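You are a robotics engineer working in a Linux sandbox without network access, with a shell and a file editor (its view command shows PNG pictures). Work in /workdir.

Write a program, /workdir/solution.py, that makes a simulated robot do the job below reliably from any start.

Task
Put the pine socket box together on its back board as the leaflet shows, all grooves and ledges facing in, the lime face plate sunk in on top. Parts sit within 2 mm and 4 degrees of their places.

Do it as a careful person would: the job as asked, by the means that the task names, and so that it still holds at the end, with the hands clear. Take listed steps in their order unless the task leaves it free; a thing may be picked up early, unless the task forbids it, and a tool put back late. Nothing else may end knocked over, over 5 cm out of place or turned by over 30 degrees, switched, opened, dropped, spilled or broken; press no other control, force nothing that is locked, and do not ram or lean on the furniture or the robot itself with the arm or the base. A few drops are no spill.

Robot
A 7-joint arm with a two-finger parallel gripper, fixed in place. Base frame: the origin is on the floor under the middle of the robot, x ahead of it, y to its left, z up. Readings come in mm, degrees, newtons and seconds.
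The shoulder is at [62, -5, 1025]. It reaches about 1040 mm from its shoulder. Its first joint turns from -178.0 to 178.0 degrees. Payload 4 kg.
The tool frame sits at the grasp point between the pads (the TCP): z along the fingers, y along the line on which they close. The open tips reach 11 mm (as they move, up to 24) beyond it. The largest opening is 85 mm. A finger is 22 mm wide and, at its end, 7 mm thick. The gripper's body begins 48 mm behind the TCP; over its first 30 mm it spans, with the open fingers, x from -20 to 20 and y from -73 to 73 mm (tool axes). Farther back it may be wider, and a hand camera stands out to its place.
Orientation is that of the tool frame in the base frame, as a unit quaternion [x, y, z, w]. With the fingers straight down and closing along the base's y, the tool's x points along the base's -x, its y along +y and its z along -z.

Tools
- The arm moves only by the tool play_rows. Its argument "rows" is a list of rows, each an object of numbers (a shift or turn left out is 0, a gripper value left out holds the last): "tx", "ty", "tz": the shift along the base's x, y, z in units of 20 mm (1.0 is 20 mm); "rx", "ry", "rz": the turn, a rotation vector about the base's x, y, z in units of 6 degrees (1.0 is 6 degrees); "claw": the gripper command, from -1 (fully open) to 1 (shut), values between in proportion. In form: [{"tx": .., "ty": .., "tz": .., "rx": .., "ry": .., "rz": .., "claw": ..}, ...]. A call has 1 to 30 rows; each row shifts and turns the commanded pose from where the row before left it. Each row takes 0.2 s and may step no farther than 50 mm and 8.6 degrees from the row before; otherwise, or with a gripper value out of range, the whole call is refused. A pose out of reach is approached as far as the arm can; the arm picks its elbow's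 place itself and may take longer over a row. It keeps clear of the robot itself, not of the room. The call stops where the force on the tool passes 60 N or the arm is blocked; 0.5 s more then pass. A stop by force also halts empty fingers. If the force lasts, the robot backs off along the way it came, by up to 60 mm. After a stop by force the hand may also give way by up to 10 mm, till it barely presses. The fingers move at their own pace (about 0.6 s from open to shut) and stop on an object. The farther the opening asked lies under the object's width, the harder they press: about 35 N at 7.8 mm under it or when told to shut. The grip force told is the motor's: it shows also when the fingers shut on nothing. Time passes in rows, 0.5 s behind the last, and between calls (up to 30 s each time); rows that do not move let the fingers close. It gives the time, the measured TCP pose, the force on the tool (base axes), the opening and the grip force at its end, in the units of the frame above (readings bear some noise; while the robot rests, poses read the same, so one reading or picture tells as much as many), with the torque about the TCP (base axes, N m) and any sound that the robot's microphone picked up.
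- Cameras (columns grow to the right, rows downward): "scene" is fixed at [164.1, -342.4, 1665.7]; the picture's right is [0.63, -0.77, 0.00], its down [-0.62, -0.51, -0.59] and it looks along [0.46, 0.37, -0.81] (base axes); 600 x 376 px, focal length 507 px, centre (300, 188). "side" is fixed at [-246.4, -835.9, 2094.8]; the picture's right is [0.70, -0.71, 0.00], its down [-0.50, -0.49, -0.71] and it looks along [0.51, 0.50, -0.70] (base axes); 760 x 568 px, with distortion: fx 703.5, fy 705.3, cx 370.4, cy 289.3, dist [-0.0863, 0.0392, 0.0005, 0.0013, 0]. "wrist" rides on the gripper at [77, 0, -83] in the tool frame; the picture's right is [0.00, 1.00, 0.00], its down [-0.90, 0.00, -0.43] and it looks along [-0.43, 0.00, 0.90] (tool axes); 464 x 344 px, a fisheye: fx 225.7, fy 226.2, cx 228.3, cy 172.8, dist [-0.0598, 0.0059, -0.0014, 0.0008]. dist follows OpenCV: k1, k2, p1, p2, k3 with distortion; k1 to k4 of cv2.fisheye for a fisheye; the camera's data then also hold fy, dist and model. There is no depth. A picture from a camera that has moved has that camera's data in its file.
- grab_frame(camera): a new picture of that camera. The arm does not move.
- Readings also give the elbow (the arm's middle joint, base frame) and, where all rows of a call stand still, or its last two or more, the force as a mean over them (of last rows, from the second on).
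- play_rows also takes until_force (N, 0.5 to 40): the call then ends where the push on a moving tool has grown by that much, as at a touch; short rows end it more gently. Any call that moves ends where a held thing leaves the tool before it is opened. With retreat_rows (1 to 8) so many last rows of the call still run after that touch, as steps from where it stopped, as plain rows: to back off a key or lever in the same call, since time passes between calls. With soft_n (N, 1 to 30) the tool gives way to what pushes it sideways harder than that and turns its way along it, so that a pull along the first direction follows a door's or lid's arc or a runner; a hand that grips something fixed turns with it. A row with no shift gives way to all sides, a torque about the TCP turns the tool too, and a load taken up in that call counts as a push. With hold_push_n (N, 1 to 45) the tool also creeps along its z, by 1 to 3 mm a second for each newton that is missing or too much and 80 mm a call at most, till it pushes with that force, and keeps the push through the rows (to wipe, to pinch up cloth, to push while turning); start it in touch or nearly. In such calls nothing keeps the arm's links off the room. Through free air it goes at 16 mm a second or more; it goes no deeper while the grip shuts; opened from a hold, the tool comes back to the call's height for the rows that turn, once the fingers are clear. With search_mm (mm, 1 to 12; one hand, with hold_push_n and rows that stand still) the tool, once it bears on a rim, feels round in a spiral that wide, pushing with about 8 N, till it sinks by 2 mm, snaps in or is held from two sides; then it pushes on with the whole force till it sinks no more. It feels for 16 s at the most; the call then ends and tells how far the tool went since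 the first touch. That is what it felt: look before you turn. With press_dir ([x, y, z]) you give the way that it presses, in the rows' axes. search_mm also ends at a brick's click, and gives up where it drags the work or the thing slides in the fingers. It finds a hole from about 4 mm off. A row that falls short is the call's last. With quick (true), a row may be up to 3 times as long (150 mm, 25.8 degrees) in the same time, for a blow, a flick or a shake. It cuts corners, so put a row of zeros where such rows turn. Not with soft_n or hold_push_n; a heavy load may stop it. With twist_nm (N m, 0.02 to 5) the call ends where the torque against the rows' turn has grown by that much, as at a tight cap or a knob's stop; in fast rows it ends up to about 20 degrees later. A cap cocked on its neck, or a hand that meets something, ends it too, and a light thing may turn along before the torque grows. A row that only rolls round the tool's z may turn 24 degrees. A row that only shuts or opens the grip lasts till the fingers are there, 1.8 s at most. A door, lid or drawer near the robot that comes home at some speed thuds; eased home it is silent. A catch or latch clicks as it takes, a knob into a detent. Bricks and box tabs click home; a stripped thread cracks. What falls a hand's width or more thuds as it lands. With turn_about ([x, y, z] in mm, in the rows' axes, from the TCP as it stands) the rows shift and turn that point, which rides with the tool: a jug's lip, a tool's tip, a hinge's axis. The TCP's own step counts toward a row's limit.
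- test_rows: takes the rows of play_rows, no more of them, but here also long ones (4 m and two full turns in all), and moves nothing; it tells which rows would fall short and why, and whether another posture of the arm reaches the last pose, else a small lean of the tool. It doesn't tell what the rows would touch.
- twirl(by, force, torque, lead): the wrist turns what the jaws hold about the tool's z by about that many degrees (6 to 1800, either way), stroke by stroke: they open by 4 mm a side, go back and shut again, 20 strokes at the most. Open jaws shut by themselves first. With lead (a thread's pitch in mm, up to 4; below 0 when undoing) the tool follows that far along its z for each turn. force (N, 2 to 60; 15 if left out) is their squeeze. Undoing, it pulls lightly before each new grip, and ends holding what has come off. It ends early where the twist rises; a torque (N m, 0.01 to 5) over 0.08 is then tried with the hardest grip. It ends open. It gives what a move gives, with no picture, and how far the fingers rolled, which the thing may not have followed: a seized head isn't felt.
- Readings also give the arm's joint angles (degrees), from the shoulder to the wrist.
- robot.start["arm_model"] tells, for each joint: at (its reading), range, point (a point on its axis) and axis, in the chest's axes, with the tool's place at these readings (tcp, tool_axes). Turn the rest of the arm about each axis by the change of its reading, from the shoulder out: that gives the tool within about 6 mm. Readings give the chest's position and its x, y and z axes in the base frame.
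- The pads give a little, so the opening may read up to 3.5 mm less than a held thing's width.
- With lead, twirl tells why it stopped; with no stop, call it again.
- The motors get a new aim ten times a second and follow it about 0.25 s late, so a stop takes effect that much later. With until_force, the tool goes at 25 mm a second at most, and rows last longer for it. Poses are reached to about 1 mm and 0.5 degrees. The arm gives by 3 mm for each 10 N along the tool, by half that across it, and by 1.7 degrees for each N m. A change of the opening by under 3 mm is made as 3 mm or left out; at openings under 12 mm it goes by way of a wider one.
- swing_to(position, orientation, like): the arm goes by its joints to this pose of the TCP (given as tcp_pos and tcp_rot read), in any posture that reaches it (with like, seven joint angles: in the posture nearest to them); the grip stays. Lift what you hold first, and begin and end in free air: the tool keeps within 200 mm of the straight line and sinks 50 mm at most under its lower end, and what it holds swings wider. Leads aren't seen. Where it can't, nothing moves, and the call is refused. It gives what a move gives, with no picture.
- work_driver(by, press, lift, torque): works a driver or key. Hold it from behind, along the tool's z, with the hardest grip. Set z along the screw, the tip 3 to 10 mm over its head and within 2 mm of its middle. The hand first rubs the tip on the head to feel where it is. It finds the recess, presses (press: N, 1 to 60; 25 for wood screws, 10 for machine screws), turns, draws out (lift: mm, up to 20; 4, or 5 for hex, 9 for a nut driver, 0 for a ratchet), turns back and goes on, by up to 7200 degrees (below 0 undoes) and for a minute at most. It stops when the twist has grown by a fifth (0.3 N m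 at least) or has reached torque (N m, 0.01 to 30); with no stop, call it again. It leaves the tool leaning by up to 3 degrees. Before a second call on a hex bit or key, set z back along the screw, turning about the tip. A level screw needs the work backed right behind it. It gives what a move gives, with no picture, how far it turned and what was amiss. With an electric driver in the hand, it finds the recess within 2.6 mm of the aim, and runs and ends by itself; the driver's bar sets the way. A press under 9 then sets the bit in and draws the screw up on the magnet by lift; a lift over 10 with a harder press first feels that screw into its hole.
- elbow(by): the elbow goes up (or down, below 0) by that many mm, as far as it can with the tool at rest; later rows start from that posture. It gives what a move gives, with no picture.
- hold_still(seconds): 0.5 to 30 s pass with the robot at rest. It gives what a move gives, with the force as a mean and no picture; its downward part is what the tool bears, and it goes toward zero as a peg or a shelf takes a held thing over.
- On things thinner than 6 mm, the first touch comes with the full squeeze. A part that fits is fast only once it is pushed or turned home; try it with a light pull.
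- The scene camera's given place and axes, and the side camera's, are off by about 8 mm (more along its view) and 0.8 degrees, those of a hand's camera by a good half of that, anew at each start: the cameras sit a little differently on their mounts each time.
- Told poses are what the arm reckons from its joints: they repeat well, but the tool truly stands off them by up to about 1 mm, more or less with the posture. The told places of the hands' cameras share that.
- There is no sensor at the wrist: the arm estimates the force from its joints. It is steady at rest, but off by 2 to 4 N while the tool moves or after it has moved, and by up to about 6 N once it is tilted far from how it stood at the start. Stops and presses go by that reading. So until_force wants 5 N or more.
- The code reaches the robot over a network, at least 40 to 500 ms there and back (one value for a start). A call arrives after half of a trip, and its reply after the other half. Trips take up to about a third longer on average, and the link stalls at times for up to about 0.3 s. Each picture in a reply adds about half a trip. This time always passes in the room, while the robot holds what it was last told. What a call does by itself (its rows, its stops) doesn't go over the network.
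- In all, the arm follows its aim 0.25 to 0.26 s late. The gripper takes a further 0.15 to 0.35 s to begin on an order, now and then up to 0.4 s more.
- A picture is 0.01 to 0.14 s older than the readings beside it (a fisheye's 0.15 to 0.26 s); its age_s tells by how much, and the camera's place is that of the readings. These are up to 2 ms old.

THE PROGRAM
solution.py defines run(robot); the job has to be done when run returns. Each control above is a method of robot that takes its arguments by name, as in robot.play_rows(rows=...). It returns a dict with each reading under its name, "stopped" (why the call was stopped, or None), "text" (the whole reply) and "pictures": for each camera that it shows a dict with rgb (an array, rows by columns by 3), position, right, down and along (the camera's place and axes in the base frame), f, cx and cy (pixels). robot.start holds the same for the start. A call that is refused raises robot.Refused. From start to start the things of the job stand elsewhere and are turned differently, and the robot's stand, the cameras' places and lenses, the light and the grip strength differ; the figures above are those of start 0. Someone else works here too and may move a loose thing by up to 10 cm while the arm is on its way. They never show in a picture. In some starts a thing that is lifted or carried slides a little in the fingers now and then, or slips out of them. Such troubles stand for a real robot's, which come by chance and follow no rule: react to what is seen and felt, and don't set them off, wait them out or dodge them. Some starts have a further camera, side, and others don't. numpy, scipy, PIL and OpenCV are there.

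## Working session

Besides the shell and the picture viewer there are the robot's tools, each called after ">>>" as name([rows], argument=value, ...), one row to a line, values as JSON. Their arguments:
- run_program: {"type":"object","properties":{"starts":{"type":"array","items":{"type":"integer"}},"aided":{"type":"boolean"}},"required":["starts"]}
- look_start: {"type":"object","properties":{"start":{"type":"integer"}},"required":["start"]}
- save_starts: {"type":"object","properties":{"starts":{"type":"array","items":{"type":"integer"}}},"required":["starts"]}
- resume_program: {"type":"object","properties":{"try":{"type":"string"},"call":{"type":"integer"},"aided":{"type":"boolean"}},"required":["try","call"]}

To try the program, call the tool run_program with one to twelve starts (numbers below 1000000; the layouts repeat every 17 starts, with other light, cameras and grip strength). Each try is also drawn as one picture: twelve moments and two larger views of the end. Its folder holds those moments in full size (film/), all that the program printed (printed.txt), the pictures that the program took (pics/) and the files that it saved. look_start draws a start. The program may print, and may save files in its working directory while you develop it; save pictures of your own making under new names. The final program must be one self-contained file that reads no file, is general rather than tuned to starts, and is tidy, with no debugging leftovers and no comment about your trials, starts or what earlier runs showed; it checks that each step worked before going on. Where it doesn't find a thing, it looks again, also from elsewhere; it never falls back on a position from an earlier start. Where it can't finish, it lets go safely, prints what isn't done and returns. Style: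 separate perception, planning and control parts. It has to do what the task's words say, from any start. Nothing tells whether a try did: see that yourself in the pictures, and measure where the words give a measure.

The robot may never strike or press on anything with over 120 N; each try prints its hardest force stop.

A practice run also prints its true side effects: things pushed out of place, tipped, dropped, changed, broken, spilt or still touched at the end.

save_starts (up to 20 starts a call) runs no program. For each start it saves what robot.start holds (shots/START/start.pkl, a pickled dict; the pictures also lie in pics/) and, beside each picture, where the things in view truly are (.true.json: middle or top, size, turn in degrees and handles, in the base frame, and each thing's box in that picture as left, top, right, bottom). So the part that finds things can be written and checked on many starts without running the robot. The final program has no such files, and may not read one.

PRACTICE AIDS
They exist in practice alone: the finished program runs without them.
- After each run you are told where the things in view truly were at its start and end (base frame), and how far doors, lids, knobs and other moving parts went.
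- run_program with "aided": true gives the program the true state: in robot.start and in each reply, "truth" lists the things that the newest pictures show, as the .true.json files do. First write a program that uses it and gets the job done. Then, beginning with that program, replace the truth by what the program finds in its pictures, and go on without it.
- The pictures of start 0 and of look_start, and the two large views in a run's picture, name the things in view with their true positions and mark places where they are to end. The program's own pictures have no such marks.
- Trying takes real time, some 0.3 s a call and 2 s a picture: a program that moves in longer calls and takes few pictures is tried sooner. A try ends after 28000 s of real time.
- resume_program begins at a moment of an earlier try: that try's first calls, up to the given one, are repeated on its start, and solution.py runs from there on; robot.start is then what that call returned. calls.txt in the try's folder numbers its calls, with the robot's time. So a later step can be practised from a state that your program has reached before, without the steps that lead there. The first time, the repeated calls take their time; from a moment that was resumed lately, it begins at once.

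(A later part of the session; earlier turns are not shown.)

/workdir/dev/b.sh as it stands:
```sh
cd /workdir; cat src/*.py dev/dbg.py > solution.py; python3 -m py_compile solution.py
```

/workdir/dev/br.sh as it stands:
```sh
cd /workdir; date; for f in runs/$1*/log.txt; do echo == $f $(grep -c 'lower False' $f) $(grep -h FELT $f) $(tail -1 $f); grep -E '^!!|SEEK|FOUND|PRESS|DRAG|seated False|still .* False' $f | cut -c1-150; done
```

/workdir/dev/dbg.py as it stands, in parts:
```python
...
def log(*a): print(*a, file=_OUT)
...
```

>>> run_program(starts=[97,98,99,118,119,120,121,122,123,124,125,126], aided=false)

```text
start 97: the program ran to its end; ended at 1025 s after 497 calls; force stops 0; side effects: none; picture: runs/032_start97/film.png
truly, at the start (base frame, mm): dowel middle [492.0, -8.0, 759.0], turned -73.0 degrees; dowel middle [504.0, -47.0, 759.0], turned -73.0 degrees; dowel middle [516.0, -85.0, 759.0], turned -73.0 degrees; dowel middle [528.0, -123.0, 759.0], turned -73.0 degrees; long side middle [621.0, -290.0, 760.0], turned -176.0 degrees; end piece middle [552.0, -199.0, 760.0], turned 172.0 degrees; long side middle [641.0, -386.0, 760.0], turned -32.0 degrees; end piece middle [566.0, 98.0, 760.0], turned 130.0 degrees; lime face plate middle [564.0, 277.0, 754.0], turned -86.0 degrees; dowel block middle [510.0, -66.0, 746.0], turned -73.0 degrees; back board middle [670.0, -125.0, 749.0], turned -90.0 degrees; clip-in switch middle [505.0, -552.0, 750.0], turned -93.0 degrees
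truly, at the end (base frame, mm): dowel middle [703.0, -185.0, 761.0], turned 74.0 degrees; dowel middle [703.0, -65.0, 761.0], turned 134.0 degrees; dowel middle [637.0, -185.0, 761.0], turned -35.0 degrees; dowel middle [637.0, -65.0, 761.0], turned -150.0 degrees; long side middle [637.0, -125.0, 775.0], turned 90.0 degrees; end piece middle [669.0, -33.0, 775.0], turned 90.0 degrees; long side middle [703.0, -126.0, 775.0], turned -90.0 degrees; end piece middle [670.0, -218.0, 775.0], turned -90.0 degrees; lime face plate middle [670.0, -125.0, 794.0], turned -90.0 degrees; back board middle [670.0, -125.0, 749.0], turned -90.0 degrees; dowel block middle [510.0, -66.0, 746.0], turned -73.0 degrees; socket box leaflet middle [753.0, 229.0, 873.0], turned -98.0 degrees
truly, parts that move: brown carton right top flap turns from 90 (shut) to 0 (open) degrees: -0 at the start, -0 to -0 on the way, -0 at the end
Trying again: the dowel has left the fingers.

start 98: the program ran to its end; ended at 872 s after 504 calls; force stops 0; side effects: none; picture: runs/032_start98/film.png
truly, at the start (base frame, mm): long side middle [774.0, -290.0, 760.0], turned 174.0 degrees; end piece middle [630.0, 44.0, 760.0], turned 176.0 degrees; long side middle [629.0, -392.0, 760.0], turned -28.0 degrees; end piece middle [556.0, 80.0, 760.0], turned -85.0 degrees; lime face plate middle [602.0, 262.0, 754.0], turned -70.0 degrees; clip-in switch middle [460.0, -502.0, 750.0], turned -85.0 degrees; clip-in switch middle [460.0, -567.0, 750.0], turned -87.0 degrees; clip-in switch middle [555.0, -502.0, 750.0], turned -93.0 degrees; clip-in switch middle [555.0, -567.0, 750.0], turned -96.0 degrees; dowel block middle [566.0, -85.0, 746.0], turned -107.0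 degrees
truly, at the end (base frame, mm): long side middle [688.0, -75.0, 775.0], turned 90.0 degrees; end piece middle [722.0, 17.0, 775.0], turned 90.0 degrees; long side middle [755.0, -75.0, 775.0], turned -90.0 degrees; end piece middle [722.0, -167.0, 775.0], turned -90.0 degrees; lime face plate middle [722.0, -75.0, 794.0], turned -90.0 degrees; back board middle [721.0, -75.0, 749.0], turned -90.0 degrees; dowel block middle [566.0, -85.0, 746.0], turned -107.0 degrees; socket box leaflet middle [818.0, 285.0, 873.0], turned -95.0 degrees; plate rest middle [602.0, 262.0, 746.0], turned -70.0 degrees
truly, parts that move: brown carton right top flap turns from 90 (shut) to 0 (open) degrees: -0 at the start, -0 to -0 on the way, -0 at the end

start 99: the program ran to its end; ended at 800 s after 458 calls; force stops 0; side effects: none; picture: runs/032_start99/film.png
truly, at the start (base frame, mm): dowel middle [497.0, 50.0, 759.0], turned -100.0 degrees; dowel middle [490.0, 10.0, 759.0], turned -100.0 degrees; dowel middle [483.0, -29.0, 759.0], turned -100.0 degrees; dowel middle [476.0, -69.0, 759.0], turned -100.0 degrees; long side middle [532.0, -187.0, 760.0], turned -18.0 degrees; end piece middle [445.0, 351.0, 760.0], turned -139.0 degrees; long side middle [574.0, -298.0, 760.0], turned -27.0 degrees; end piece middle [450.0, 130.0, 760.0], turned -24.0 degrees; lime face plate middle [547.0, 332.0, 754.0], turned -73.0 degrees; dowel block middle [486.0, -10.0, 746.0], turned -100.0 degrees; clip-in blank middle [550.0, -402.0, 748.0], turned -86.0 degrees; clip-in switch middle [455.0, -402.0, 750.0], turned -93.0 degrees; back board middle [620.0, 25.0, 749.0], turned -90.0 degrees; clip-in switch middle [360.0, -402.0, 750.0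], turned -85.0 degrees; clip-in switch middle [550.0, -467.0, 750.0], turned -90.0 degrees; clip-in switch middle [455.0, -467.0, 750.0], turned -96.0 degrees
truly, at the end (base frame, mm): dowel middle [653.0, -33.0, 761.0], turned 17.0 degrees; dowel middle [653.0, 87.0, 761.0], turned 135.0 degrees; dowel middle [587.0, -33.0, 761.0], turned -15.0 degrees; dowel middle [586.0, 87.0, 761.0], turned -165.0 degrees; long side middle [586.0, 27.0, 775.0], turned 91.0 degrees; end piece middle [621.0, -65.0, 775.0], turned -90.0 degrees; long side middle [653.0, 27.0, 775.0], turned -90.0 degrees; end piece middle [619.0, 119.0, 775.0], turned 90.0 degrees; lime face plate middle [620.0, 27.0, 794.0], turned -89.0 degrees; back board middle [620.0, 26.0, 749.0], turned -90.0 degrees; dowel block middle [486.0, -9.0, 746.0], turned -101.0 degrees; plate rest middle [547.0, 332.0, 746.0], turned -73.0 degrees; socket box leaflet middle [731.0, 385.0, 873.0], turned -90.0 degrees
truly, parts that move: brown carton right top flap turns from 90 (shut) to 0 (open) degrees: -0 at the start, -0 to -0 on the way, -0 at the end

start 118: the program ran to its end; ended at 854 s after 455 calls; force stops 0; side effects: none; picture: runs/032_start118/film.png
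truly, at the start (base frame, mm): dowel middle [492.0, -10.0, 759.0], turned -79.0 degrees; dowel middle [499.0, -49.0, 759.0], turned -79.0 degrees; dowel middle [507.0, -88.0, 759.0], turned -79.0 degrees; dowel middle [515.0, -127.0, 759.0], turned -79.0 degrees; long side middle [608.0, -200.0, 760.0], turned 177.0 degrees; end piece middle [577.0, 100.0, 760.0], turned -175.0 degrees; long side middle [633.0, -318.0, 760.0], turned 28.0 degrees; end piece middle [584.0, -26.0, 760.0], turned -155.0 degrees; lime face plate middle [603.0, 272.0, 754.0], turned -81.0 degrees; dowel block middle [503.0, -69.0, 746.0], turned -79.0 degrees; clip-in switch middle [410.0, -452.0, 750.0], turned -85.0 degrees; clip-in switch middle [505.0, -452.0, 750.0], turned -93.0 degrees; clip-in blank middle [600.0, -452.0, 748.0], turned -86.0 degrees; clip-in switch middle [410.0, -517.0, 750.0], turned -87.0 degrees; back board middle [670.0, -25.0, 749.0], turned -90.0 degrees; clip-in switch middle [505.0, -517.0, 750.0], turned -96.0 degrees
truly, at the end (base frame, mm): dowel middle [704.0, -85.0, 761.0], turned 44.0 degrees; dowel middle [704.0, 35.0, 761.0], turned 163.0 degrees; dowel middle [638.0, -85.0, 761.0], turned -45.0 degrees; dowel middle [637.0, 35.0, 761.0], turned -136.0 degrees; long side middle [704.0, -24.0, 775.0], turned -90.0 degrees; end piece middle [670.0, 68.0, 775.0], turned 90.0 degrees; long side middle [637.0, -25.0, 775.0], turned 90.0 degrees; end piece middle [672.0, -117.0, 775.0], turned -90.0 degrees; lime face plate middle [671.0, -25.0, 794.0], turned -90.0 degrees; back board middle [671.0, -25.0, 749.0], turned -90.0 degrees; dowel block middle [503.0, -68.0, 746.0], turned -79.0 degrees; plate rest middle [603.0, 272.0, 746.0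], turned -81.0 degrees; socket box leaflet middle [781.0, 335.0, 873.0], turned -90.0 degrees
truly, parts that move: brown carton right top flap turns from 90 (shut) to 0 (open) degrees: -0 at the start, -0 to -0 on the way, -0 at the end

start 119: the program ran to its end; ended at 1019 s after 464 calls; force stops 0; side effects: none; picture: runs/032_start119/film.png
truly, at the start (base frame, mm): dowel middle [510.0, 25.0, 759.0], turned -95.0 degrees; dowel middle [507.0, -15.0, 759.0], turned -95.0 degrees; dowel middle [504.0, -54.0, 759.0], turned -95.0 degrees; dowel middle [501.0, -94.0, 759.0], turned -95.0 degrees; long side middle [597.0, -189.0, 760.0], turned 166.0 degrees; end piece middle [495.0, 217.0, 760.0], turned 52.0 degrees; long side middle [692.0, -267.0, 760.0], turned 7.0 degrees; end piece middle [647.0, 363.0, 760.0], turned -159.0 degrees; lime face plate middle [580.0, 345.0, 754.0], turned -90.0 degrees; plate rest middle [580.0, 345.0, 746.0], turned -90.0 degrees; socket box leaflet middle [781.0, 335.0, 873.0], turned -90.0 degrees; dowel block middle [506.0, -35.0, 746.0], turned -95.0 degrees
truly, at the end (base frame, mm): dowel middle [703.0, -85.0, 761.0], turned 15.0 degrees; dowel middle [703.0, 35.0, 761.0], turned 135.0 degrees; dowel middle [636.0, -85.0, 761.0], turned -15.0 degrees; dowel middle [637.0, 35.0, 761.0], turned -135.0 degrees; long side middle [637.0, -25.0, 775.0], turned 90.0 degrees; end piece middle [671.0, 67.0, 775.0], turned 90.0 degrees; long side middle [703.0, -25.0, 775.0], turned -90.0 degrees; end piece middle [669.0, -118.0, 775.0], turned -90.0 degrees; lime face plate middle [671.0, -25.0, 794.0], turned -90.0 degrees; back board middle [669.0, -24.0, 749.0], turned -90.0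 degrees; dowel block middle [506.0, -34.0, 746.0], turned -94.0 degrees; socket box leaflet middle [781.0, 335.0, 873.0], turned -90.0 degrees; plate rest middle [580.0, 345.0, 746.0], turned -90.0 degrees
truly, parts that move: brown carton right top flap turns from 90 (shut) to 0 (open) degrees: -0 at the start, -0 to -0 on the way, -0 at the end

start 120: the program ran to its end; ended at 1561 s after 801 calls; force stops 0; side effects: none; picture: runs/032_start120/film.png
truly, at the start (base frame, mm): long side middle [593.0, -225.0, 760.0], turned 12.0 degrees; end piece middle [393.0, 166.0, 760.0], turned 29.0 degrees; long side middle [567.0, -342.0, 760.0], turned 146.0 degrees; end piece middle [388.0, -84.0, 760.0], turned 163.0 degrees; lime face plate middle [434.0, 366.0, 754.0], turned -90.0 degrees; dowel block middle [451.0, 17.0, 746.0], turned -92.0 degrees; back board middle [570.0, -25.0, 749.0], turned -90.0 degrees; plate rest middle [434.0, 366.0, 746.0], turned -90.0 degrees; socket box leaflet middle [681.0, 335.0, 873.0], turned -90.0 degrees
truly, at the end (base frame, mm): long side middle [538.0, -24.0, 775.0], turned 90.0 degrees; end piece middle [572.0, -116.0, 775.0], turned -90.0 degrees; long side middle [605.0, -24.0, 775.0], turned -90.0 degrees; end piece middle [572.0, 68.0, 775.0], turned 90.0 degrees; lime face plate middle [571.0, -25.0, 794.0], turned -90.0 degrees; back board middle [571.0, -24.0, 749.0], turned -90.0 degrees; dowel block middle [448.0, 18.0, 746.0], turned -92.0 degrees; socket box leaflet middle [681.0, 335.0, 873.0], turned -90.0 degrees
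truly, parts that move: brown carton right top flap turns from 90 (shut) to 0 (open) degrees: -0 at the start, -0 to -0 on the way, -0 at the end
Trying again: the long side has left the fingers.
Trying again: the end piece has left the fingers.
Trying again: the end piece has left the fingers.
Trying again: the end piece has left the fingers.

start 121: the program ran to its end; ended at 862 s after 445 calls; force stops 0; side effects: none; picture: runs/032_start121/film.png
truly, at the start (base frame, mm): dowel middle [542.0, 108.0, 759.0], turned -74.0 degrees; dowel middle [553.0, 70.0, 759.0], turned -74.0 degrees; dowel middle [563.0, 31.0, 759.0], turned -74.0 degrees; dowel middle [574.0, -7.0, 759.0], turned -74.0 degrees; long side middle [714.0, -152.0, 760.0], turned -166.0 degrees; end piece middle [568.0, 185.0, 760.0], turned -106.0 degrees; long side middle [692.0, -288.0, 760.0], turned 172.0 degrees; end piece middle [699.0, 374.0, 760.0], turned 4.0 degrees; lime face plate middle [572.0, 335.0, 754.0], turned -88.0 degrees; plate rest middle [572.0, 335.0, 746.0], turned -88.0 degrees; dowel block middle [558.0, 50.0, 746.0], turned -74.0 degrees
truly, at the end (base frame, mm): dowel middle [753.0, -35.0, 761.0], turned 45.0 degrees; dowel middle [754.0, 85.0, 761.0], turned 135.0 degrees; dowel middle [687.0, -35.0, 761.0], turned -28.0 degrees; dowel middle [687.0, 85.0, 761.0], turned -148.0 degrees; long side middle [687.0, 25.0, 775.0], turned 90.0 degrees; end piece middle [720.0, -67.0, 775.0], turned -90.0 degrees; long side middle [754.0, 24.0, 775.0], turned -90.0 degrees; end piece middle [720.0, 117.0, 775.0], turned 90.0 degrees; lime face plate middle [721.0, 25.0, 794.0], turned -90.0 degrees; back board middle [720.0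, 25.0, 749.0], turned -90.0 degrees; dowel block middle [558.0, 50.0, 746.0], turned -74.0 degrees; plate rest middle [572.0, 335.0, 746.0], turned -88.0 degrees; socket box leaflet middle [831.0, 385.0, 873.0], turned -90.0 degrees

start 122: the program ran to its end; ended at 882 s after 460 calls; force stops 0; side effects: none; picture: runs/032_start122/film.png
truly, at the start (base frame, mm): long side middle [618.0, -107.0, 760.0], turned -3.0 degrees; end piece middle [448.0, 215.0, 760.0], turned 170.0 degrees; long side middle [706.0, -168.0, 760.0], turned 177.0 degrees; end piece middle [460.0, -30.0, 760.0], turned 118.0 degrees; lime face plate middle [515.0, 503.0, 754.0], turned -62.0 degrees; dowel block middle [508.0, 134.0, 746.0], turned -100.0 degrees; back board middle [620.0, 125.0, 749.0], turned -90.0 degrees; plate rest middle [515.0, 503.0, 746.0], turned -62.0 degrees; socket box leaflet middle [710.0, 487.0, 873.0], turned -94.0 degrees
truly, at the end (base frame, mm): long side middle [654.0, 126.0, 775.0], turned -90.0 degrees; end piece middle [621.0, 34.0, 775.0], turned -90.0 degrees; long side middle [587.0, 126.0, 775.0], turned 90.0 degrees; end piece middle [620.0, 218.0, 775.0], turned 90.0 degrees; lime face plate middle [621.0, 126.0, 794.0], turned -90.0 degrees; back board middle [620.0, 126.0, 749.0], turned -90.0 degrees; dowel block middle [508.0, 133.0, 746.0], turned -100.0 degrees; socket box leaflet middle [710.0, 487.0, 873.0], turned -94.0 degrees; plate rest middle [515.0, 503.0, 746.0], turned -62.0 degrees

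start 123: the program ran to its end; ended at 828 s after 466 calls; force stops 0; side effects: none; picture: runs/032_start123/film.png
truly, at the start (base frame, mm): dowel middle [564.0, 114.0, 759.0], turned -90.0 degrees; dowel middle [564.0, 74.0, 759.0], turned -90.0 degrees; dowel middle [565.0, 34.0, 759.0], turned -90.0 degrees; dowel middle [565.0, -6.0, 759.0], turned -90.0 degrees; long side middle [654.0, -169.0, 760.0], turned -15.0 degrees; end piece middle [494.0, -58.0, 760.0], turned -7.0 degrees; long side middle [719.0, -242.0, 760.0], turned 2.0 degrees; end piece middle [489.0, 304.0, 760.0], turned -1.0 degrees; lime face plate middle [579.0, 376.0, 754.0], turned -84.0 degrees; plate rest middle [579.0, 376.0, 746.0], turned -84.0 degrees; dowel block middle [564.0, 54.0, 746.0], turned -90.0 degrees; socket box leaflet middle [780.0, 374.0, 873.0], turned -93.0 degrees; back board middle [670.0, 25.0, 749.0], turned -90.0 degrees
truly, at the end (base frame, mm): dowel middle [704.0, -35.0, 761.0], turned 22.0 degrees; dowel middle [704.0, 85.0, 761.0], turned 140.0 degrees; dowel middle [638.0, -35.0, 761.0], turned -15.0 degrees; dowel middle [638.0, 85.0, 761.0], turned -134.0 degrees; long side middle [705.0, 25.0, 775.0], turned -90.0 degrees; end piece middle [671.0, 117.0, 775.0], turned 90.0 degrees; long side middle [638.0, 24.0, 775.0], turned 90.0 degrees; end piece middle [671.0, -68.0, 775.0], turned -90.0 degrees; lime face plate middle [672.0, 25.0, 794.0], turned -90.0 degrees; back board middle [671.0, 25.0, 749.0], turned -90.0 degrees; dowel block middle [564.0, 54.0, 746.0], turned -90.0 degrees; socket box leaflet middle [780.0, 374.0, 873.0], turned -93.0 degrees; plate rest middle [579.0, 376.0, 746.0], turned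 -84.0 degrees
truly, parts that move: brown carton right top flap turns from 90 (shut) to 0 (open) degrees: -0 at the start, -0 to -0 on the way, -0 at the end

start 124: the program ran to its end; ended at 826 s after 453 calls; force stops 0; side effects: none; picture: runs/032_start124/film.png
truly, at the start (base frame, mm): long side middle [726.0, -209.0, 760.0], turned -153.0 degrees; end piece middle [528.0, 348.0, 760.0], turned 174.0 degrees; long side middle [652.0, -333.0, 760.0], turned -170.0 degrees; end piece middle [606.0, 87.0, 760.0], turned 85.0 degrees; lime face plate middle [615.0, 267.0, 754.0], turned -100.0 degrees; dowel block middle [593.0, -36.0, 746.0], turned -112.0 degrees; back board middle [720.0, -25.0, 749.0], turned -90.0 degrees; plate rest middle [615.0, 267.0, 746.0], turned -100.0 degrees; socket box leaflet middle [826.0, 341.0, 873.0], turned -90.0 degrees
truly, at the end (base frame, mm): long side middle [688.0, -24.0, 775.0], turned 90.0 degrees; end piece middle [720.0, -116.0, 775.0], turned -90.0 degrees; long side middle [755.0, -24.0, 775.0], turned -90.0 degrees; end piece middle [721.0, 69.0, 775.0], turned 90.0 degrees; lime face plate middle [721.0, -23.0, 794.0], turned -90.0 degrees; back board middle [721.0, -24.0, 749.0], turned -90.0 degrees; dowel block middle [593.0, -35.0, 746.0], turned -112.0 degrees; plate rest middle [615.0, 267.0, 746.0], turned -100.0 degrees; socket box leaflet middle [826.0, 341.0, 873.0], turned -90.0 degrees
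truly, parts that move: brown carton right top flap turns from 90 (shut) to 0 (open) degrees: -0 at the start, -0 to -0 on the way, -0 at the end

start 125: the program ran to its end; ended at 821 s after 451 calls; force stops 0; side effects: none; picture: runs/032_start125/film.png
truly, at the start (base frame, mm): long side middle [681.0, -303.0, 760.0], turned -11.0 degrees; end piece middle [620.0, 38.0, 760.0], turned 140.0 degrees; long side middle [626.0, -383.0, 760.0], turned -165.0 degrees; end piece middle [568.0, 284.0, 760.0], turned -8.0 degrees; lime face plate middle [672.0, 232.0, 754.0], turned -82.0 degrees; clip-in switch middle [460.0, -552.0, 750.0], turned -85.0 degrees; clip-in switch middle [460.0, -617.0, 750.0], turned -87.0 degrees; clip-in switch middle [555.0, -552.0, 750.0], turned -93.0 degrees
truly, at the end (base frame, mm): long side middle [755.0, -124.0, 775.0], turned -90.0 degrees; end piece middle [722.0, -217.0, 775.0], turned -90.0 degrees; long side middle [687.0, -124.0, 775.0], turned 90.0 degrees; end piece middle [721.0, -32.0, 775.0], turned 90.0 degrees; lime face plate middle [721.0, -124.0, 794.0], turned -90.0 degrees; back board middle [721.0, -125.0, 749.0], turned -90.0 degrees; dowel block middle [573.0, -104.0, 746.0], turned -70.0 degrees; socket box leaflet middle [830.0, 228.0, 873.0], turned -89.0 degrees; plate rest middle [672.0, 232.0, 746.0], turned -82.0 degrees
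truly, parts that move: brown carton right top flap turns from 90 (shut) to 0 (open) degrees: -0 at the start, -0 to -0 on the way, -0 at the end; brown carton right wall turns from 90 (shut) to 0 (open) degrees: 2 at the start, 2 to 2 on the way, 2 at the end

start 126: the program ran to its end; ended at 809 s after 460 calls; force stops 0; side effects: none; picture: runs/032_start126/film.png
truly, at the start (base frame, mm): long side middle [679.0, -279.0, 760.0], turned -14.0 degrees; end piece middle [617.0, 192.0, 760.0], turned -171.0 degrees; long side middle [580.0, -377.0, 760.0], turned -3.0 degrees; end piece middle [587.0, 64.0, 760.0], turned 147.0 degrees; lime face plate middle [523.0, 260.0, 754.0], turned -78.0 degrees; dowel block middle [531.0, -77.0, 746.0], turned -60.0 degrees; back board middle [670.0, -75.0, 749.0], turned -90.0 degrees; plate rest middle [523.0, 260.0, 746.0], turned -78.0 degrees
truly, at the end (base frame, mm): long side middle [704.0, -74.0, 775.0], turned -90.0 degrees; end piece middle [670.0, 19.0, 775.0], turned 90.0 degrees; long side middle [637.0, -74.0, 775.0], turned 90.0 degrees; end piece middle [672.0, -166.0, 775.0], turned -90.0 degrees; lime face plate middle [670.0, -75.0, 794.0], turned -90.0 degrees; back board middle [670.0, -74.0, 749.0], turned -90.0 degrees; dowel block middle [531.0, -77.0, 746.0], turned -60.0 degrees; socket box leaflet middle [769.0, 275.0, 873.0], turned -92.0 degrees; plate rest middle [523.0, 260.0, 746.0], turned -78.0 degrees
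truly, parts that move: brown carton right top flap turns from 90 (shut) to 0 (open) degrees: -0 at the start, -0 to -0 on the way, -0 at the end
```

```bash
sh /workdir/dev/br.sh 032
```

```text
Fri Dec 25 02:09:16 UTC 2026
== runs/032_start118/log.txt 0 FELT 754.30 seen 754.48 END calls 455 views 83 t=854 real 1082 cpu 160 elb 19 q3 63
== runs/032_start119/log.txt 1 FELT 754.30 seen 755.97 END calls 464 views 86 t=1019 real 1234 cpu 217 elb 14 q3 60
  seated False v76 [ 0.48 -0.32  3.32  1.78 -0.27  1.34] 0.66/301 0.70/308 0.48/243 
== runs/032_start120/log.txt 0 FELT 755.20 seen 762.19 END calls 801 views 148 t=1561 real 1649 cpu 455 elb 48 q3 76
!! Setback #302 v54 t=549 the long side has left the fingers
  SEEK long side #303 v54
  FOUND [ 577.78 -271.82  760.2   175.77    0.     -0.  ] 
!! Setback #399 v74 t=717 the end piece has left the fingers
  SEEK end piece #400 v74
  FOUND [ 495.08   29.78  748.19 -104.57    1.17  -86.34] 
!! Setback #605 v111 t=1158 the end piece has left the fingers
  SEEK end piece #606 v111
  FOUND [480.95  19.87 755.51  47.88   9.48 -78.05] 
!! Setback #646 v119 t=1278 the end piece has left the fingers
  SEEK end piece #647 v119
  FOUND [481.45  13.94 758.65  31.27  -0.   -90.  ] 
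  seated False v138 [-0.49  0.78 -1.78 -0.59 -0.22  0.17] 0.89/243 0.89/243 0.55/188 
== runs/032_start121/log.txt 0 FELT 754.45 seen 753.25 END calls 445 views 83 t=862 real 1117 cpu 162 elb 11 q3 40
== runs/032_start122/log.txt 1 FELT 754.40 seen 754.04 END calls 460 views 84 t=882 real 1108 cpu 161 elb 16 q3 60
== runs/032_start123/log.txt 0 FELT 754.35 seen 754.42 END calls 466 views 85 t=828 real 1107 cpu 162 elb 22 q3 58
  seated False v68 [-0.86 -0.68  1.76  0.42  0.4  -0.16] 0.85/299 0.85/299 0.38/186 
== runs/032_start124/log.txt 0 FELT 754.35 seen 755.02 END calls 453 views 85 t=826 real 1105 cpu 161 elb 13 q3 56
  seated False v75 [ 1.1  -0.99  2.15  0.   -1.06 -0.72] 0.85/301 0.85/301 0.68/242 
== runs/032_start125/log.txt 0 FELT 754.70 seen 753.48 END calls 451 views 83 t=821 real 1123 cpu 162 elb 16 q3 63
== runs/032_start126/log.txt 0 FELT 754.45 seen 754.32 END calls 460 views 83 t=809 real 1057 cpu 162 elb 24 q3 94
== runs/032_start97/log.txt 0 FELT 754.55 seen 754.57 END calls 497 views 90 t=1025 real 1198 cpu 218 elb 24 q3 58
!! Setback #166 v31 t=355 the dowel has left the fingers
  SEEK dowel #167 v31
  FOUND [687.44 -93.21 769.79 141.03   0.     0.  ] 
== runs/032_start98/log.txt 5 FELT 754.55 seen 754.75 END calls 504 views 88 t=872 real 1123 cpu 163 elb 17 q3 59
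== runs/032_start99/log.txt 0 FELT 754.70 seen 752.14 END calls 458 views 83 t=800 real 1114 cpu 165 elb 22 q3 64
```

```bash
cd /workdir && awk '/#399/{p=1} p' runs/032_start120/log.txt | grep -vE '^    (#|find|hunt)|home_in|  box|still' | cut -c1-165 | sed -n 1,90p; echo; tail -22 runs/032_start119/log.txt | cut -c1-150
```

```text
!! Setback #399 v74 t=717 the end piece has left the fingers
  RECOVER #399 held None gap 0.0 None
MOUNT end piece #400 t=718 q=[ 10.  28.   8. 107.  -5.  46.  62.]
  SEEK end piece #400 v74
  FOUND [ 495.08   29.78  748.19 -104.57    1.17  -86.34] 
  spot end piece True moved [ 0.33 -0.05 -0.21  0.19] 
  spot end piece True moved [-0.53  1.05 -0.55 -0.88] 
  spot end piece True moved [ 0.01  0.07 -0.24  0.37] 
  pick #428 cost 21.2 w61/75 low False final False at [495.38  29.33 762.24 165.44  -1.43  -1.7 ]
  hold v82 [-0.03 -0.2  -0.   -1.27 -0.04 -0.11] 0.71/95 [ 0.35  0.84  1.64  8.35 -0.47 -0.28] 0.69/113 
  SETDOWN [ 556.25 -257.75  746.2   180.      0.     90.  ]
  hold v83 [ 0.02 -4.19  0.47  5.65 -0.12  0.41] 0.93/106 [ 0.03 -4.27  0.52  5.72 -0.1   0.4 ] 0.93/106 
  hold v84 [ 0.03  0.03 -0.05  0.1  -0.02  0.07] 0.96/106 [ 0.02 -0.05  0.02  0.06 -0.02  0.07] 0.96/106 
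  down -0.0 [-0.22 -0.02 -0.22  0.13 -0.1   0.19]
  felt 0.02
  release [-234.61   14.2    -8.72   90.03   -0.14   90.26] [ 1.4 -0.3  1.6]
  spot end piece True moved [ 0.42 -0.   -0.29 -0.  ] 
  spot end piece True moved [-0.44 -0.   -0.21  0.  ] 
  spot end piece True moved [ 0.22 -0.    0.07  0.  ] 
  pick #466 cost 17.9 w61/75 low False final False at [ 556.37 -258.12  761.01   89.67    0.     -0.  ]
  hold v89 [-0.02  0.23 -0.09 -0.21 -0.16  0.01] 0.89/165 [-0.02  0.25 -0.1  -0.22 -0.16  0.01] 0.89/165 
  SETDOWN [ 556.25 -257.75  746.2     0.      0.    -90.  ]
  hold v90 [-0.04 -0.09  0.11  0.11 -0.01 -0.04] 0.91/165 [-0.04 -0.06  0.09  0.1  -0.01 -0.05] 0.91/165 
  hold v91 [ 0.04 -0.03  0.02 -0.05  0.09  0.01] 0.92/165 [ 0.04 -0.02  0.01 -0.06  0.09  0.  ] 0.92/165 
  down 0.1 [ 0.44 -0.08 -0.16 -0.02 -0.08  0.02]
  felt -0.08
  release [-234.55   13.98   -8.72  -89.79   -0.01  -90.05] [-1.4  1.1  0.9]
  spot end piece True moved [ 0.11 -0.    1.25 -0.  ] 
  spot end piece True moved [ 0.   -0.   -0.56  0.  ] 
  spot end piece True moved [ 0.07 -0.   -0.16 -0.  ] 
  pick #508 cost 9.8 w61/75 low False final False at [ 557.05 -244.17  763.5    90.06   44.99   -0.  ]
  hold v96 [-0.14 -0.12  0.09  0.35 -0.17 -0.72] 0.93/165 [-0.14 -0.1   0.09  0.34 -0.17 -0.71] 0.93/165 
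  SETDOWN [ 436.25 -337.75  760.2   -90.      0.      0.  ]
  hold v97 [ 0.03  0.15 -0.1  -0.88 -0.04 -0.62] 0.86/130 [ 0.03  0.15 -0.1  -0.86 -0.04 -0.62] 0.86/130 
  RIGHTING [-102.   60.  -52.  121.    7.   -1. -112.]
  hold v98 [-0.03  1.06 -0.08 -0.44 -0.19  0.03] 0.80/132 [-0.03  1.05 -0.07 -0.41 -0.19  0.04] 0.80/132 
  down 1.6 [ 0.03 -0.05  1.56 -0.3  -0.05  0.33]
  felt -1.56
  release [-314.67  134.28    5.39  179.83   -0.11    0.33] [2.1 4.3 3. ]
  spot end piece True moved [-1.05 -2.63 -0.    1.84] 
  spot end piece True moved [ 0.38 -0.31 -0.    0.11] 
  spot end piece True moved [ 0.02  0.33  0.   -0.25] 
  pick #556 cost 1.2 w12/36 low False final True at [ 433.71 -337.22  784.42  -88.59    0.     -0.  ]
  hold v103 [ 0.84  0.08 -0.28  0.28 -0.47 -0.04] 0.83/103 [ 0.89  0.08 -0.35  0.29 -0.49 -0.03] 0.83/102 
  hold v104 [ 0.09 -0.07 -0.07 -0.16 -0.12 -0.09] 0.87/102 [ 0.09 -0.07 -0.07 -0.15 -0.12 -0.09] 0.87/102 
  hold v105 [-0.03  0.01  0.03 -0.04  0.   -0.  ] 0.87/103 [-0.03  0.01  0.02 -0.04  0.   -0.  ] 0.87/103 
  down -0.3 [-0.39  0.02 -0.27 -0.14  0.05  0.06]
  lower True [-0.39  0.02 -0.27 -0.14  0.05  0.06]
  release [-92.02  -0.39  19.73  89.86   0.05   0.06] [-0.1 -0.9  2.7]
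  seated True v107 [-0.56  0.5  -0.19 -0.1   0.29 -0.01] 0.88/297 0.88/297 0.67/238 
MOUNT end piece #587 t=1133 q=[ 4. 33. 11. 93. -8. 54.  9.]
  spot end piece True moved [-0.01 -0.06  0.   -0.16] 
  spot end piece True moved [-0.59  0.06  0.    0.25] 
  pick #593 cost 3.8 w12/36 low False final True at [ 388.22  -83.78  784.42 -107.52    0.     -0.  ]
  hold v110 [-0.13  0.19 -0.21  0.97  0.4  -0.25] 0.86/103 [-0.14  0.19 -0.22  0.97  0.41 -0.25] 0.86/103 
!! Setback #605 v111 t=1158 the end piece has left the fingers
  RECOVER #605 held None gap 0.0 None
MOUNT end piece #606 t=1158 q=[  8.  31.   7. 100.  -4.  49.  24.]
  SEEK end piece #606 v111
  FOUND [480.95  19.87 755.51  47.88   9.48 -78.05] 
  spot end piece True moved [-0.16  0.9   0.13 -0.11] 
  spot end piece True moved [-0.39  2.09 -0.57  0.1 ] 
  spot end piece True moved [ 1.01 -0.22  0.85  0.58] 
  pick #638 cost 18.2 w40/54 low False final False at [ 475.5     8.43  776.03 -140.39   35.96  -11.46]
!! Setback #646 v119 t=1278 the end piece has left the fingers
  RECOVER #646 held None gap 28.7 None
MOUNT end piece #647 t=1281 q=[-28.  29.  -4. 123. -60.  42. 120.]
  SEEK end piece #647 v119
  FOUND [481.45  13.94 758.65  31.27  -0.   -90.  ] 
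  spot end piece True moved [-0.13  0.   -0.06  0.  ] 
  spot end piece True moved [ 0.38 -0.   -0.85  0.  ] 
  spot end piece True moved [-0.66 -0.   -0.56  0.  ] 
  pick #679 cost 10.6 w61/75 low False final False at [474.34  23.41 775.95 -55.38 -44.99  -0.01]
  hold v127 [-0.2   0.19 -1.11  0.38  0.76  2.34] 0.83/172 [-0.18  0.16 -0.88  0.42  0.63  2.3 ] 0.83/176 
  SETDOWN [ 436.25 -337.75  760.2   180.      0.      0.  ]
  hold v128 [-0.13  0.01 -0.43  0.17  0.89  0.29] 0.85/174 [-0.21  0.06 -0.78  0.12  0.82  0.27] 0.85/174 
  hold v129 [-0.06 -0.02  0.08 -0.03  0.55  0.05] 0.83/175 [-0.05 -0.04  0.18 -0.02  0.56  0.07] 0.83/175 
  down -0.6 [-0.99  0.14 -0.55  0.06  0.12  0.07]
  felt 0.55
  release [-315.09  133.57    5.06   90.14    0.02    0.03] [1.2 1.4 3.2]
  spot end piece True moved [ 0.91 -0.33 -0.   -0.32] 
  spot end piece True moved [ 0.17 -0.65 -0.   -0.01] 
  spot end piece True moved [-0.2  -0.02  0.    0.19] 
  pick #721 cost 1.2 w12/36 low False final True at [ 436.36 -337.    784.42   -0.08    0.01   -0.  ]
  hold v134 [-0.19 -0.13  0.28  0.21  0.2  -0.29] 0.87/103 [-0.19 -0.12  0.28  0.22  0.2  -0.29] 0.87/103 
  hold v135 [-0.42  0.07 -0.47  0.13  0.28  0.03] 0.85/103 [-0.42  0.07 -0.47  0.13  0.27  0.03] 0.85/103 
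  hold v136 [-0.09  0.08 -0.07  0.22  0.12 -0.1 ] 0.80/103 [-0.1   0.09 -0.08  0.22  0.12 -0.1 ] 0.80/103 
  down -0.0 [ 0.54  0.   -0.03 -0.01  0.2   0.06]
  lower True [ 0.54  0.   -0.03 -0.01  0.2   0.06]
  release [ 92.    -0.54  19.97 -90.01   0.2    0.06] [-0.1  0.4  3. ]

  spot face plate True moved [ 0.04  0.45 -0.    0.1 ] 
  pick #430 cost 1.8 w22/36 low False final True at [577.96 314.85 772.22 180.    -0.     0.01]
    #432 t=960 5 {'until_force': 8} p=[577.9 315.  776. ] F=[-1.5 -1.6  1.1] gap=35.5  
  home_in err [0.13 0.34 0.46] [ 0.04 -0.15 -0.52]
  hold v81 [-0.14  0.26  0.33  0.57 -0.26 -0.4 ] 0.78/230 [-0.14  0.27  0.35  0.57 -0.27 -0.4 ] 0.78/230 
  hold v82 [-0.2  -0.08 -0.08 -0.02 -0.07  0.04] 0.83/230 [-0.2  -0.08 -0.07 -0.03 -0.07  0.04] 0.83/230 
  box [-0.37  0.08 -0.    0.04] 0.81/572
  hold v83 [ 0.04 -0.02  0.05 -0.03 -0.11  0.02] 0.80/230 [ 0.03 -0.01  0.06 -0.03 -0.12  0.02] 0.80/230 
  box [ 0.38 -0.22  0.   -0.  ] 0.78/482
  home_in err [-0.3   0.22  0.03] [-0.1  -0.27 -0.74]
    #453 t=998 24 {'until_force': 10} p=[668.3 -54.6 813.3] F=[ 0.5 -2.5  1.2] gap=21.1  
    #454 t=1000 6 {'until_force': 6} p=[668.5 -54.5 812.5] F=[ 0.  -2.7  2.3] gap=21.1 stopped in row 5: the force on the tool changed by as much as w
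  down 0.3 [-0.5   0.27  0.27  0.09  0.   -0.02]
  lower True [-0.5   0.27  0.27  0.09  0.   -0.02]
  release [   0.5    -0.27   39.27 -179.91    0.     -0.02] [ 0.  -2.7  2.3]
  box [ 0.34 -0.02  0.   -0.12] 0.73/1245
  seated True v85 [ 0.1  -0.53 -0.31 -0.13  0.08  0.21] 0.72/740 0.72/740 
  still long side True 0.85/374
  still long side True 0.78/382
  still end piece True 0.90/89
  still end piece True 0.66/133
END calls 464 views 86 t=1019 real 1234 cpu 217 elb 14 q3 60
```

```bash
cd /workdir && python3 - <<'E'
import glob,re
n=0
for f in sorted(glob.glob('runs/0[123]*/log.txt')):
    t=open(f).read(); n+=1
    if 'CHAOS' in t: continue
    for l in t.split('\n'):
        m=re.match(r'  spot (.*?) (True|False) moved \[(.*?)\]',l)
        if m:
            v=[float(x) for x in m.group(3).split()]
            if m.group(2)=='False' or max(abs(v[0]),abs(v[1]))>9: print(f[5:-8],l[:90])
print(n)
E
grep -n "still" runs/03[12]*/log.txt | awk '{k=$3; split($(NF),a,"/"); if (a[2]>=60) print k, a[1]}' | sort -k1,1 -k2,2n | awk '{if (c[$1]++<4) print}'; grep -h "seated True" runs/03[12]*/log.txt | sed 's/.*\] //' | awk '{print $1}' | sort -n | head -8 | tr '\n' ' '
```

```text
013_start40   spot long side True moved [24.43  0.08 -0.07  0.04] | true-mine [-24.45   4.45   0.83] y
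013_start40   spot long side True moved [-16.4   -0.12   0.95  -0.07] | true-mine [-8.32  1.5  -0.12] 
013_start40   spot long side True moved [23.95 -0.1   0.04 -0.04] | true-mine [-24.14   4.43   0.76] y
013_start40   spot long side True moved [-13.18   0.15   0.77  -0.04] | true-mine [-11.22   1.8   -0.0
013_start40   spot long side True moved [-10.84  -0.11  -0.84   0.15] | true-mine [-0.55 -0.13  0.84] 
013_start40   spot long side True moved [-12.58  -0.     0.37  -0.15] | true-mine [11.81 -2.47  0.46] 
013_start40   spot long side True moved [12.51 -0.02 -0.34  0.05] | true-mine [-0.47 -0.09  0.8 ] yaw 
013_start40   spot long side True moved [-23.79   0.15   0.42  -0.06] | true-mine [22.86 -4.71  0.38] 
013_start40   spot long side True moved [23.69  0.07 -0.39  0.05] | true-mine [-0.41 -0.3   0.75] yaw 
013_start40   spot long side True moved [-12.38  -0.16   0.5   -0.05] | true-mine [11.78 -2.47  0.25] 
013_start40   spot long side True moved [12.7   0.12 -0.55  0.12] | true-mine [-0.71 -0.19  0.8 ] yaw 
013_start40   spot long side True moved [-12.87   0.04   0.74  -0.13] | true-mine [11.92 -2.63  0.06] 
013_start40   spot long side True moved [12.7   0.06 -0.65  0.1 ] | true-mine [-0.56 -0.29  0.71] yaw 
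013_start40   spot long side True moved [-23.5   -0.24   0.68  -0.09] | true-mine [22.57 -4.46  0.03] 
013_start40   spot long side True moved [23.36  0.06 -0.73  0.  ] | true-mine [-0.38 -0.1   0.75] yaw 
013_start40   spot long side True moved [-23.57   0.07   0.51   0.01] | true-mine [22.76 -4.62  0.24] 
013_start41   spot long side True moved [24.6   0.01 -0.02  0.13] | true-mine [-23.85   1.46   1.39] y
013_start41   spot long side True moved [-24.55   0.     0.59   0.1 ] | true-mine [ 0.66 -0.04  0.8 ] 
013_start41   spot long side True moved [19.9   0.01  0.05 -0.02] | true-mine [-23.93   1.34   1.49] y
013_start41   spot long side True moved [-24.77  -0.05   0.27   0.13] | true-mine [ 0.8  -0.14  1.22] 
013_start41   spot long side True moved [24.69  0.13  0.03  0.01] | true-mine [-23.8    1.31   1.51] y
013_start41   spot long side True moved [-24.44  -0.06   0.55   0.03] | true-mine [ 0.6  -0.1   0.95] 
013_start41   spot long side True moved [24.76 -0.04  0.07  0.07] | true-mine [-23.89   1.49   1.41] y
013_start41   spot long side True moved [-24.66   0.04   0.1    0.1 ] | true-mine [ 0.72 -0.07  1.32] 
013_start41   spot long side True moved [16.71  0.1   0.09 -0.06] | true-mine [-15.87   0.97   1.39] y
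013_start41   spot long side True moved [-16.35  -0.06  -0.03   0.13] | true-mine [0.46 0.02 1.42] yaw
015_start42   spot long side True moved [-11.57  -0.34   0.58   0.43] | true-mine [-1.29 -0.83  0.22] 
015_start42   spot end piece False moved [ 0. -0.  0.  0.] | true-mine [-0.68 -0.74  0.16] yaw -179.6 
015_start42   spot end piece False moved [-0.  0.  0. -0.] | true-mine [-0.21 -0.54  0.83] yaw 179.7 t
015_start43   spot long side False moved [ 0. -0.  0.  0.] | true-mine [ 0.82 -0.24  0.64] yaw -179.4 
015_start43   spot end piece False moved [ 0.  0. -0.  0.] | true-mine [-0.21 -0.77  0.6 ] yaw 178.8 t
015_start45   spot end piece False moved [-0.  0.  0. -0.] | true-mine [0.46 0.74 0.55] yaw 179.2 tilt
015_start48   spot dowel False moved [ 0.  0.  0. -0.] | true-mine [-8.41 -2.09 -9.03] yaw 109.5 tilt 
015_start49   spot long side False moved [ 0.  0.  0. -0.] | true-mine [-0.49  0.6   0.88] yaw -179.6 
015_start49   spot long side False moved [0. 0. 0. 0.] | true-mine [-0.93  0.48 -0.01] yaw -179.7 tilt
028_start78   spot long side False moved [ 0.  0. -0.  0.] 
85
dowel 0.63
dowel 0.66
dowel 0.67
dowel 0.67
end 0.65
end 0.66
end 0.73
end 0.73
long 0.71
long 0.72
long 0.72
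long 0.72
0.65/92 0.68/792 0.68/88 0.69/88 0.70/793 0.70/88 0.70/88 0.71/792 
```

```bash
cd /workdir && sh dev/b.sh && cat >> solution.py <<'E'
LIMIT=3000
CHAOS={'dowel':(0.06,1),'long side':(0.12,1),'end piece':(0.12,1),'face plate':(0.25,1)}
E
cp -r src src_032
```

```text
(no output)
```

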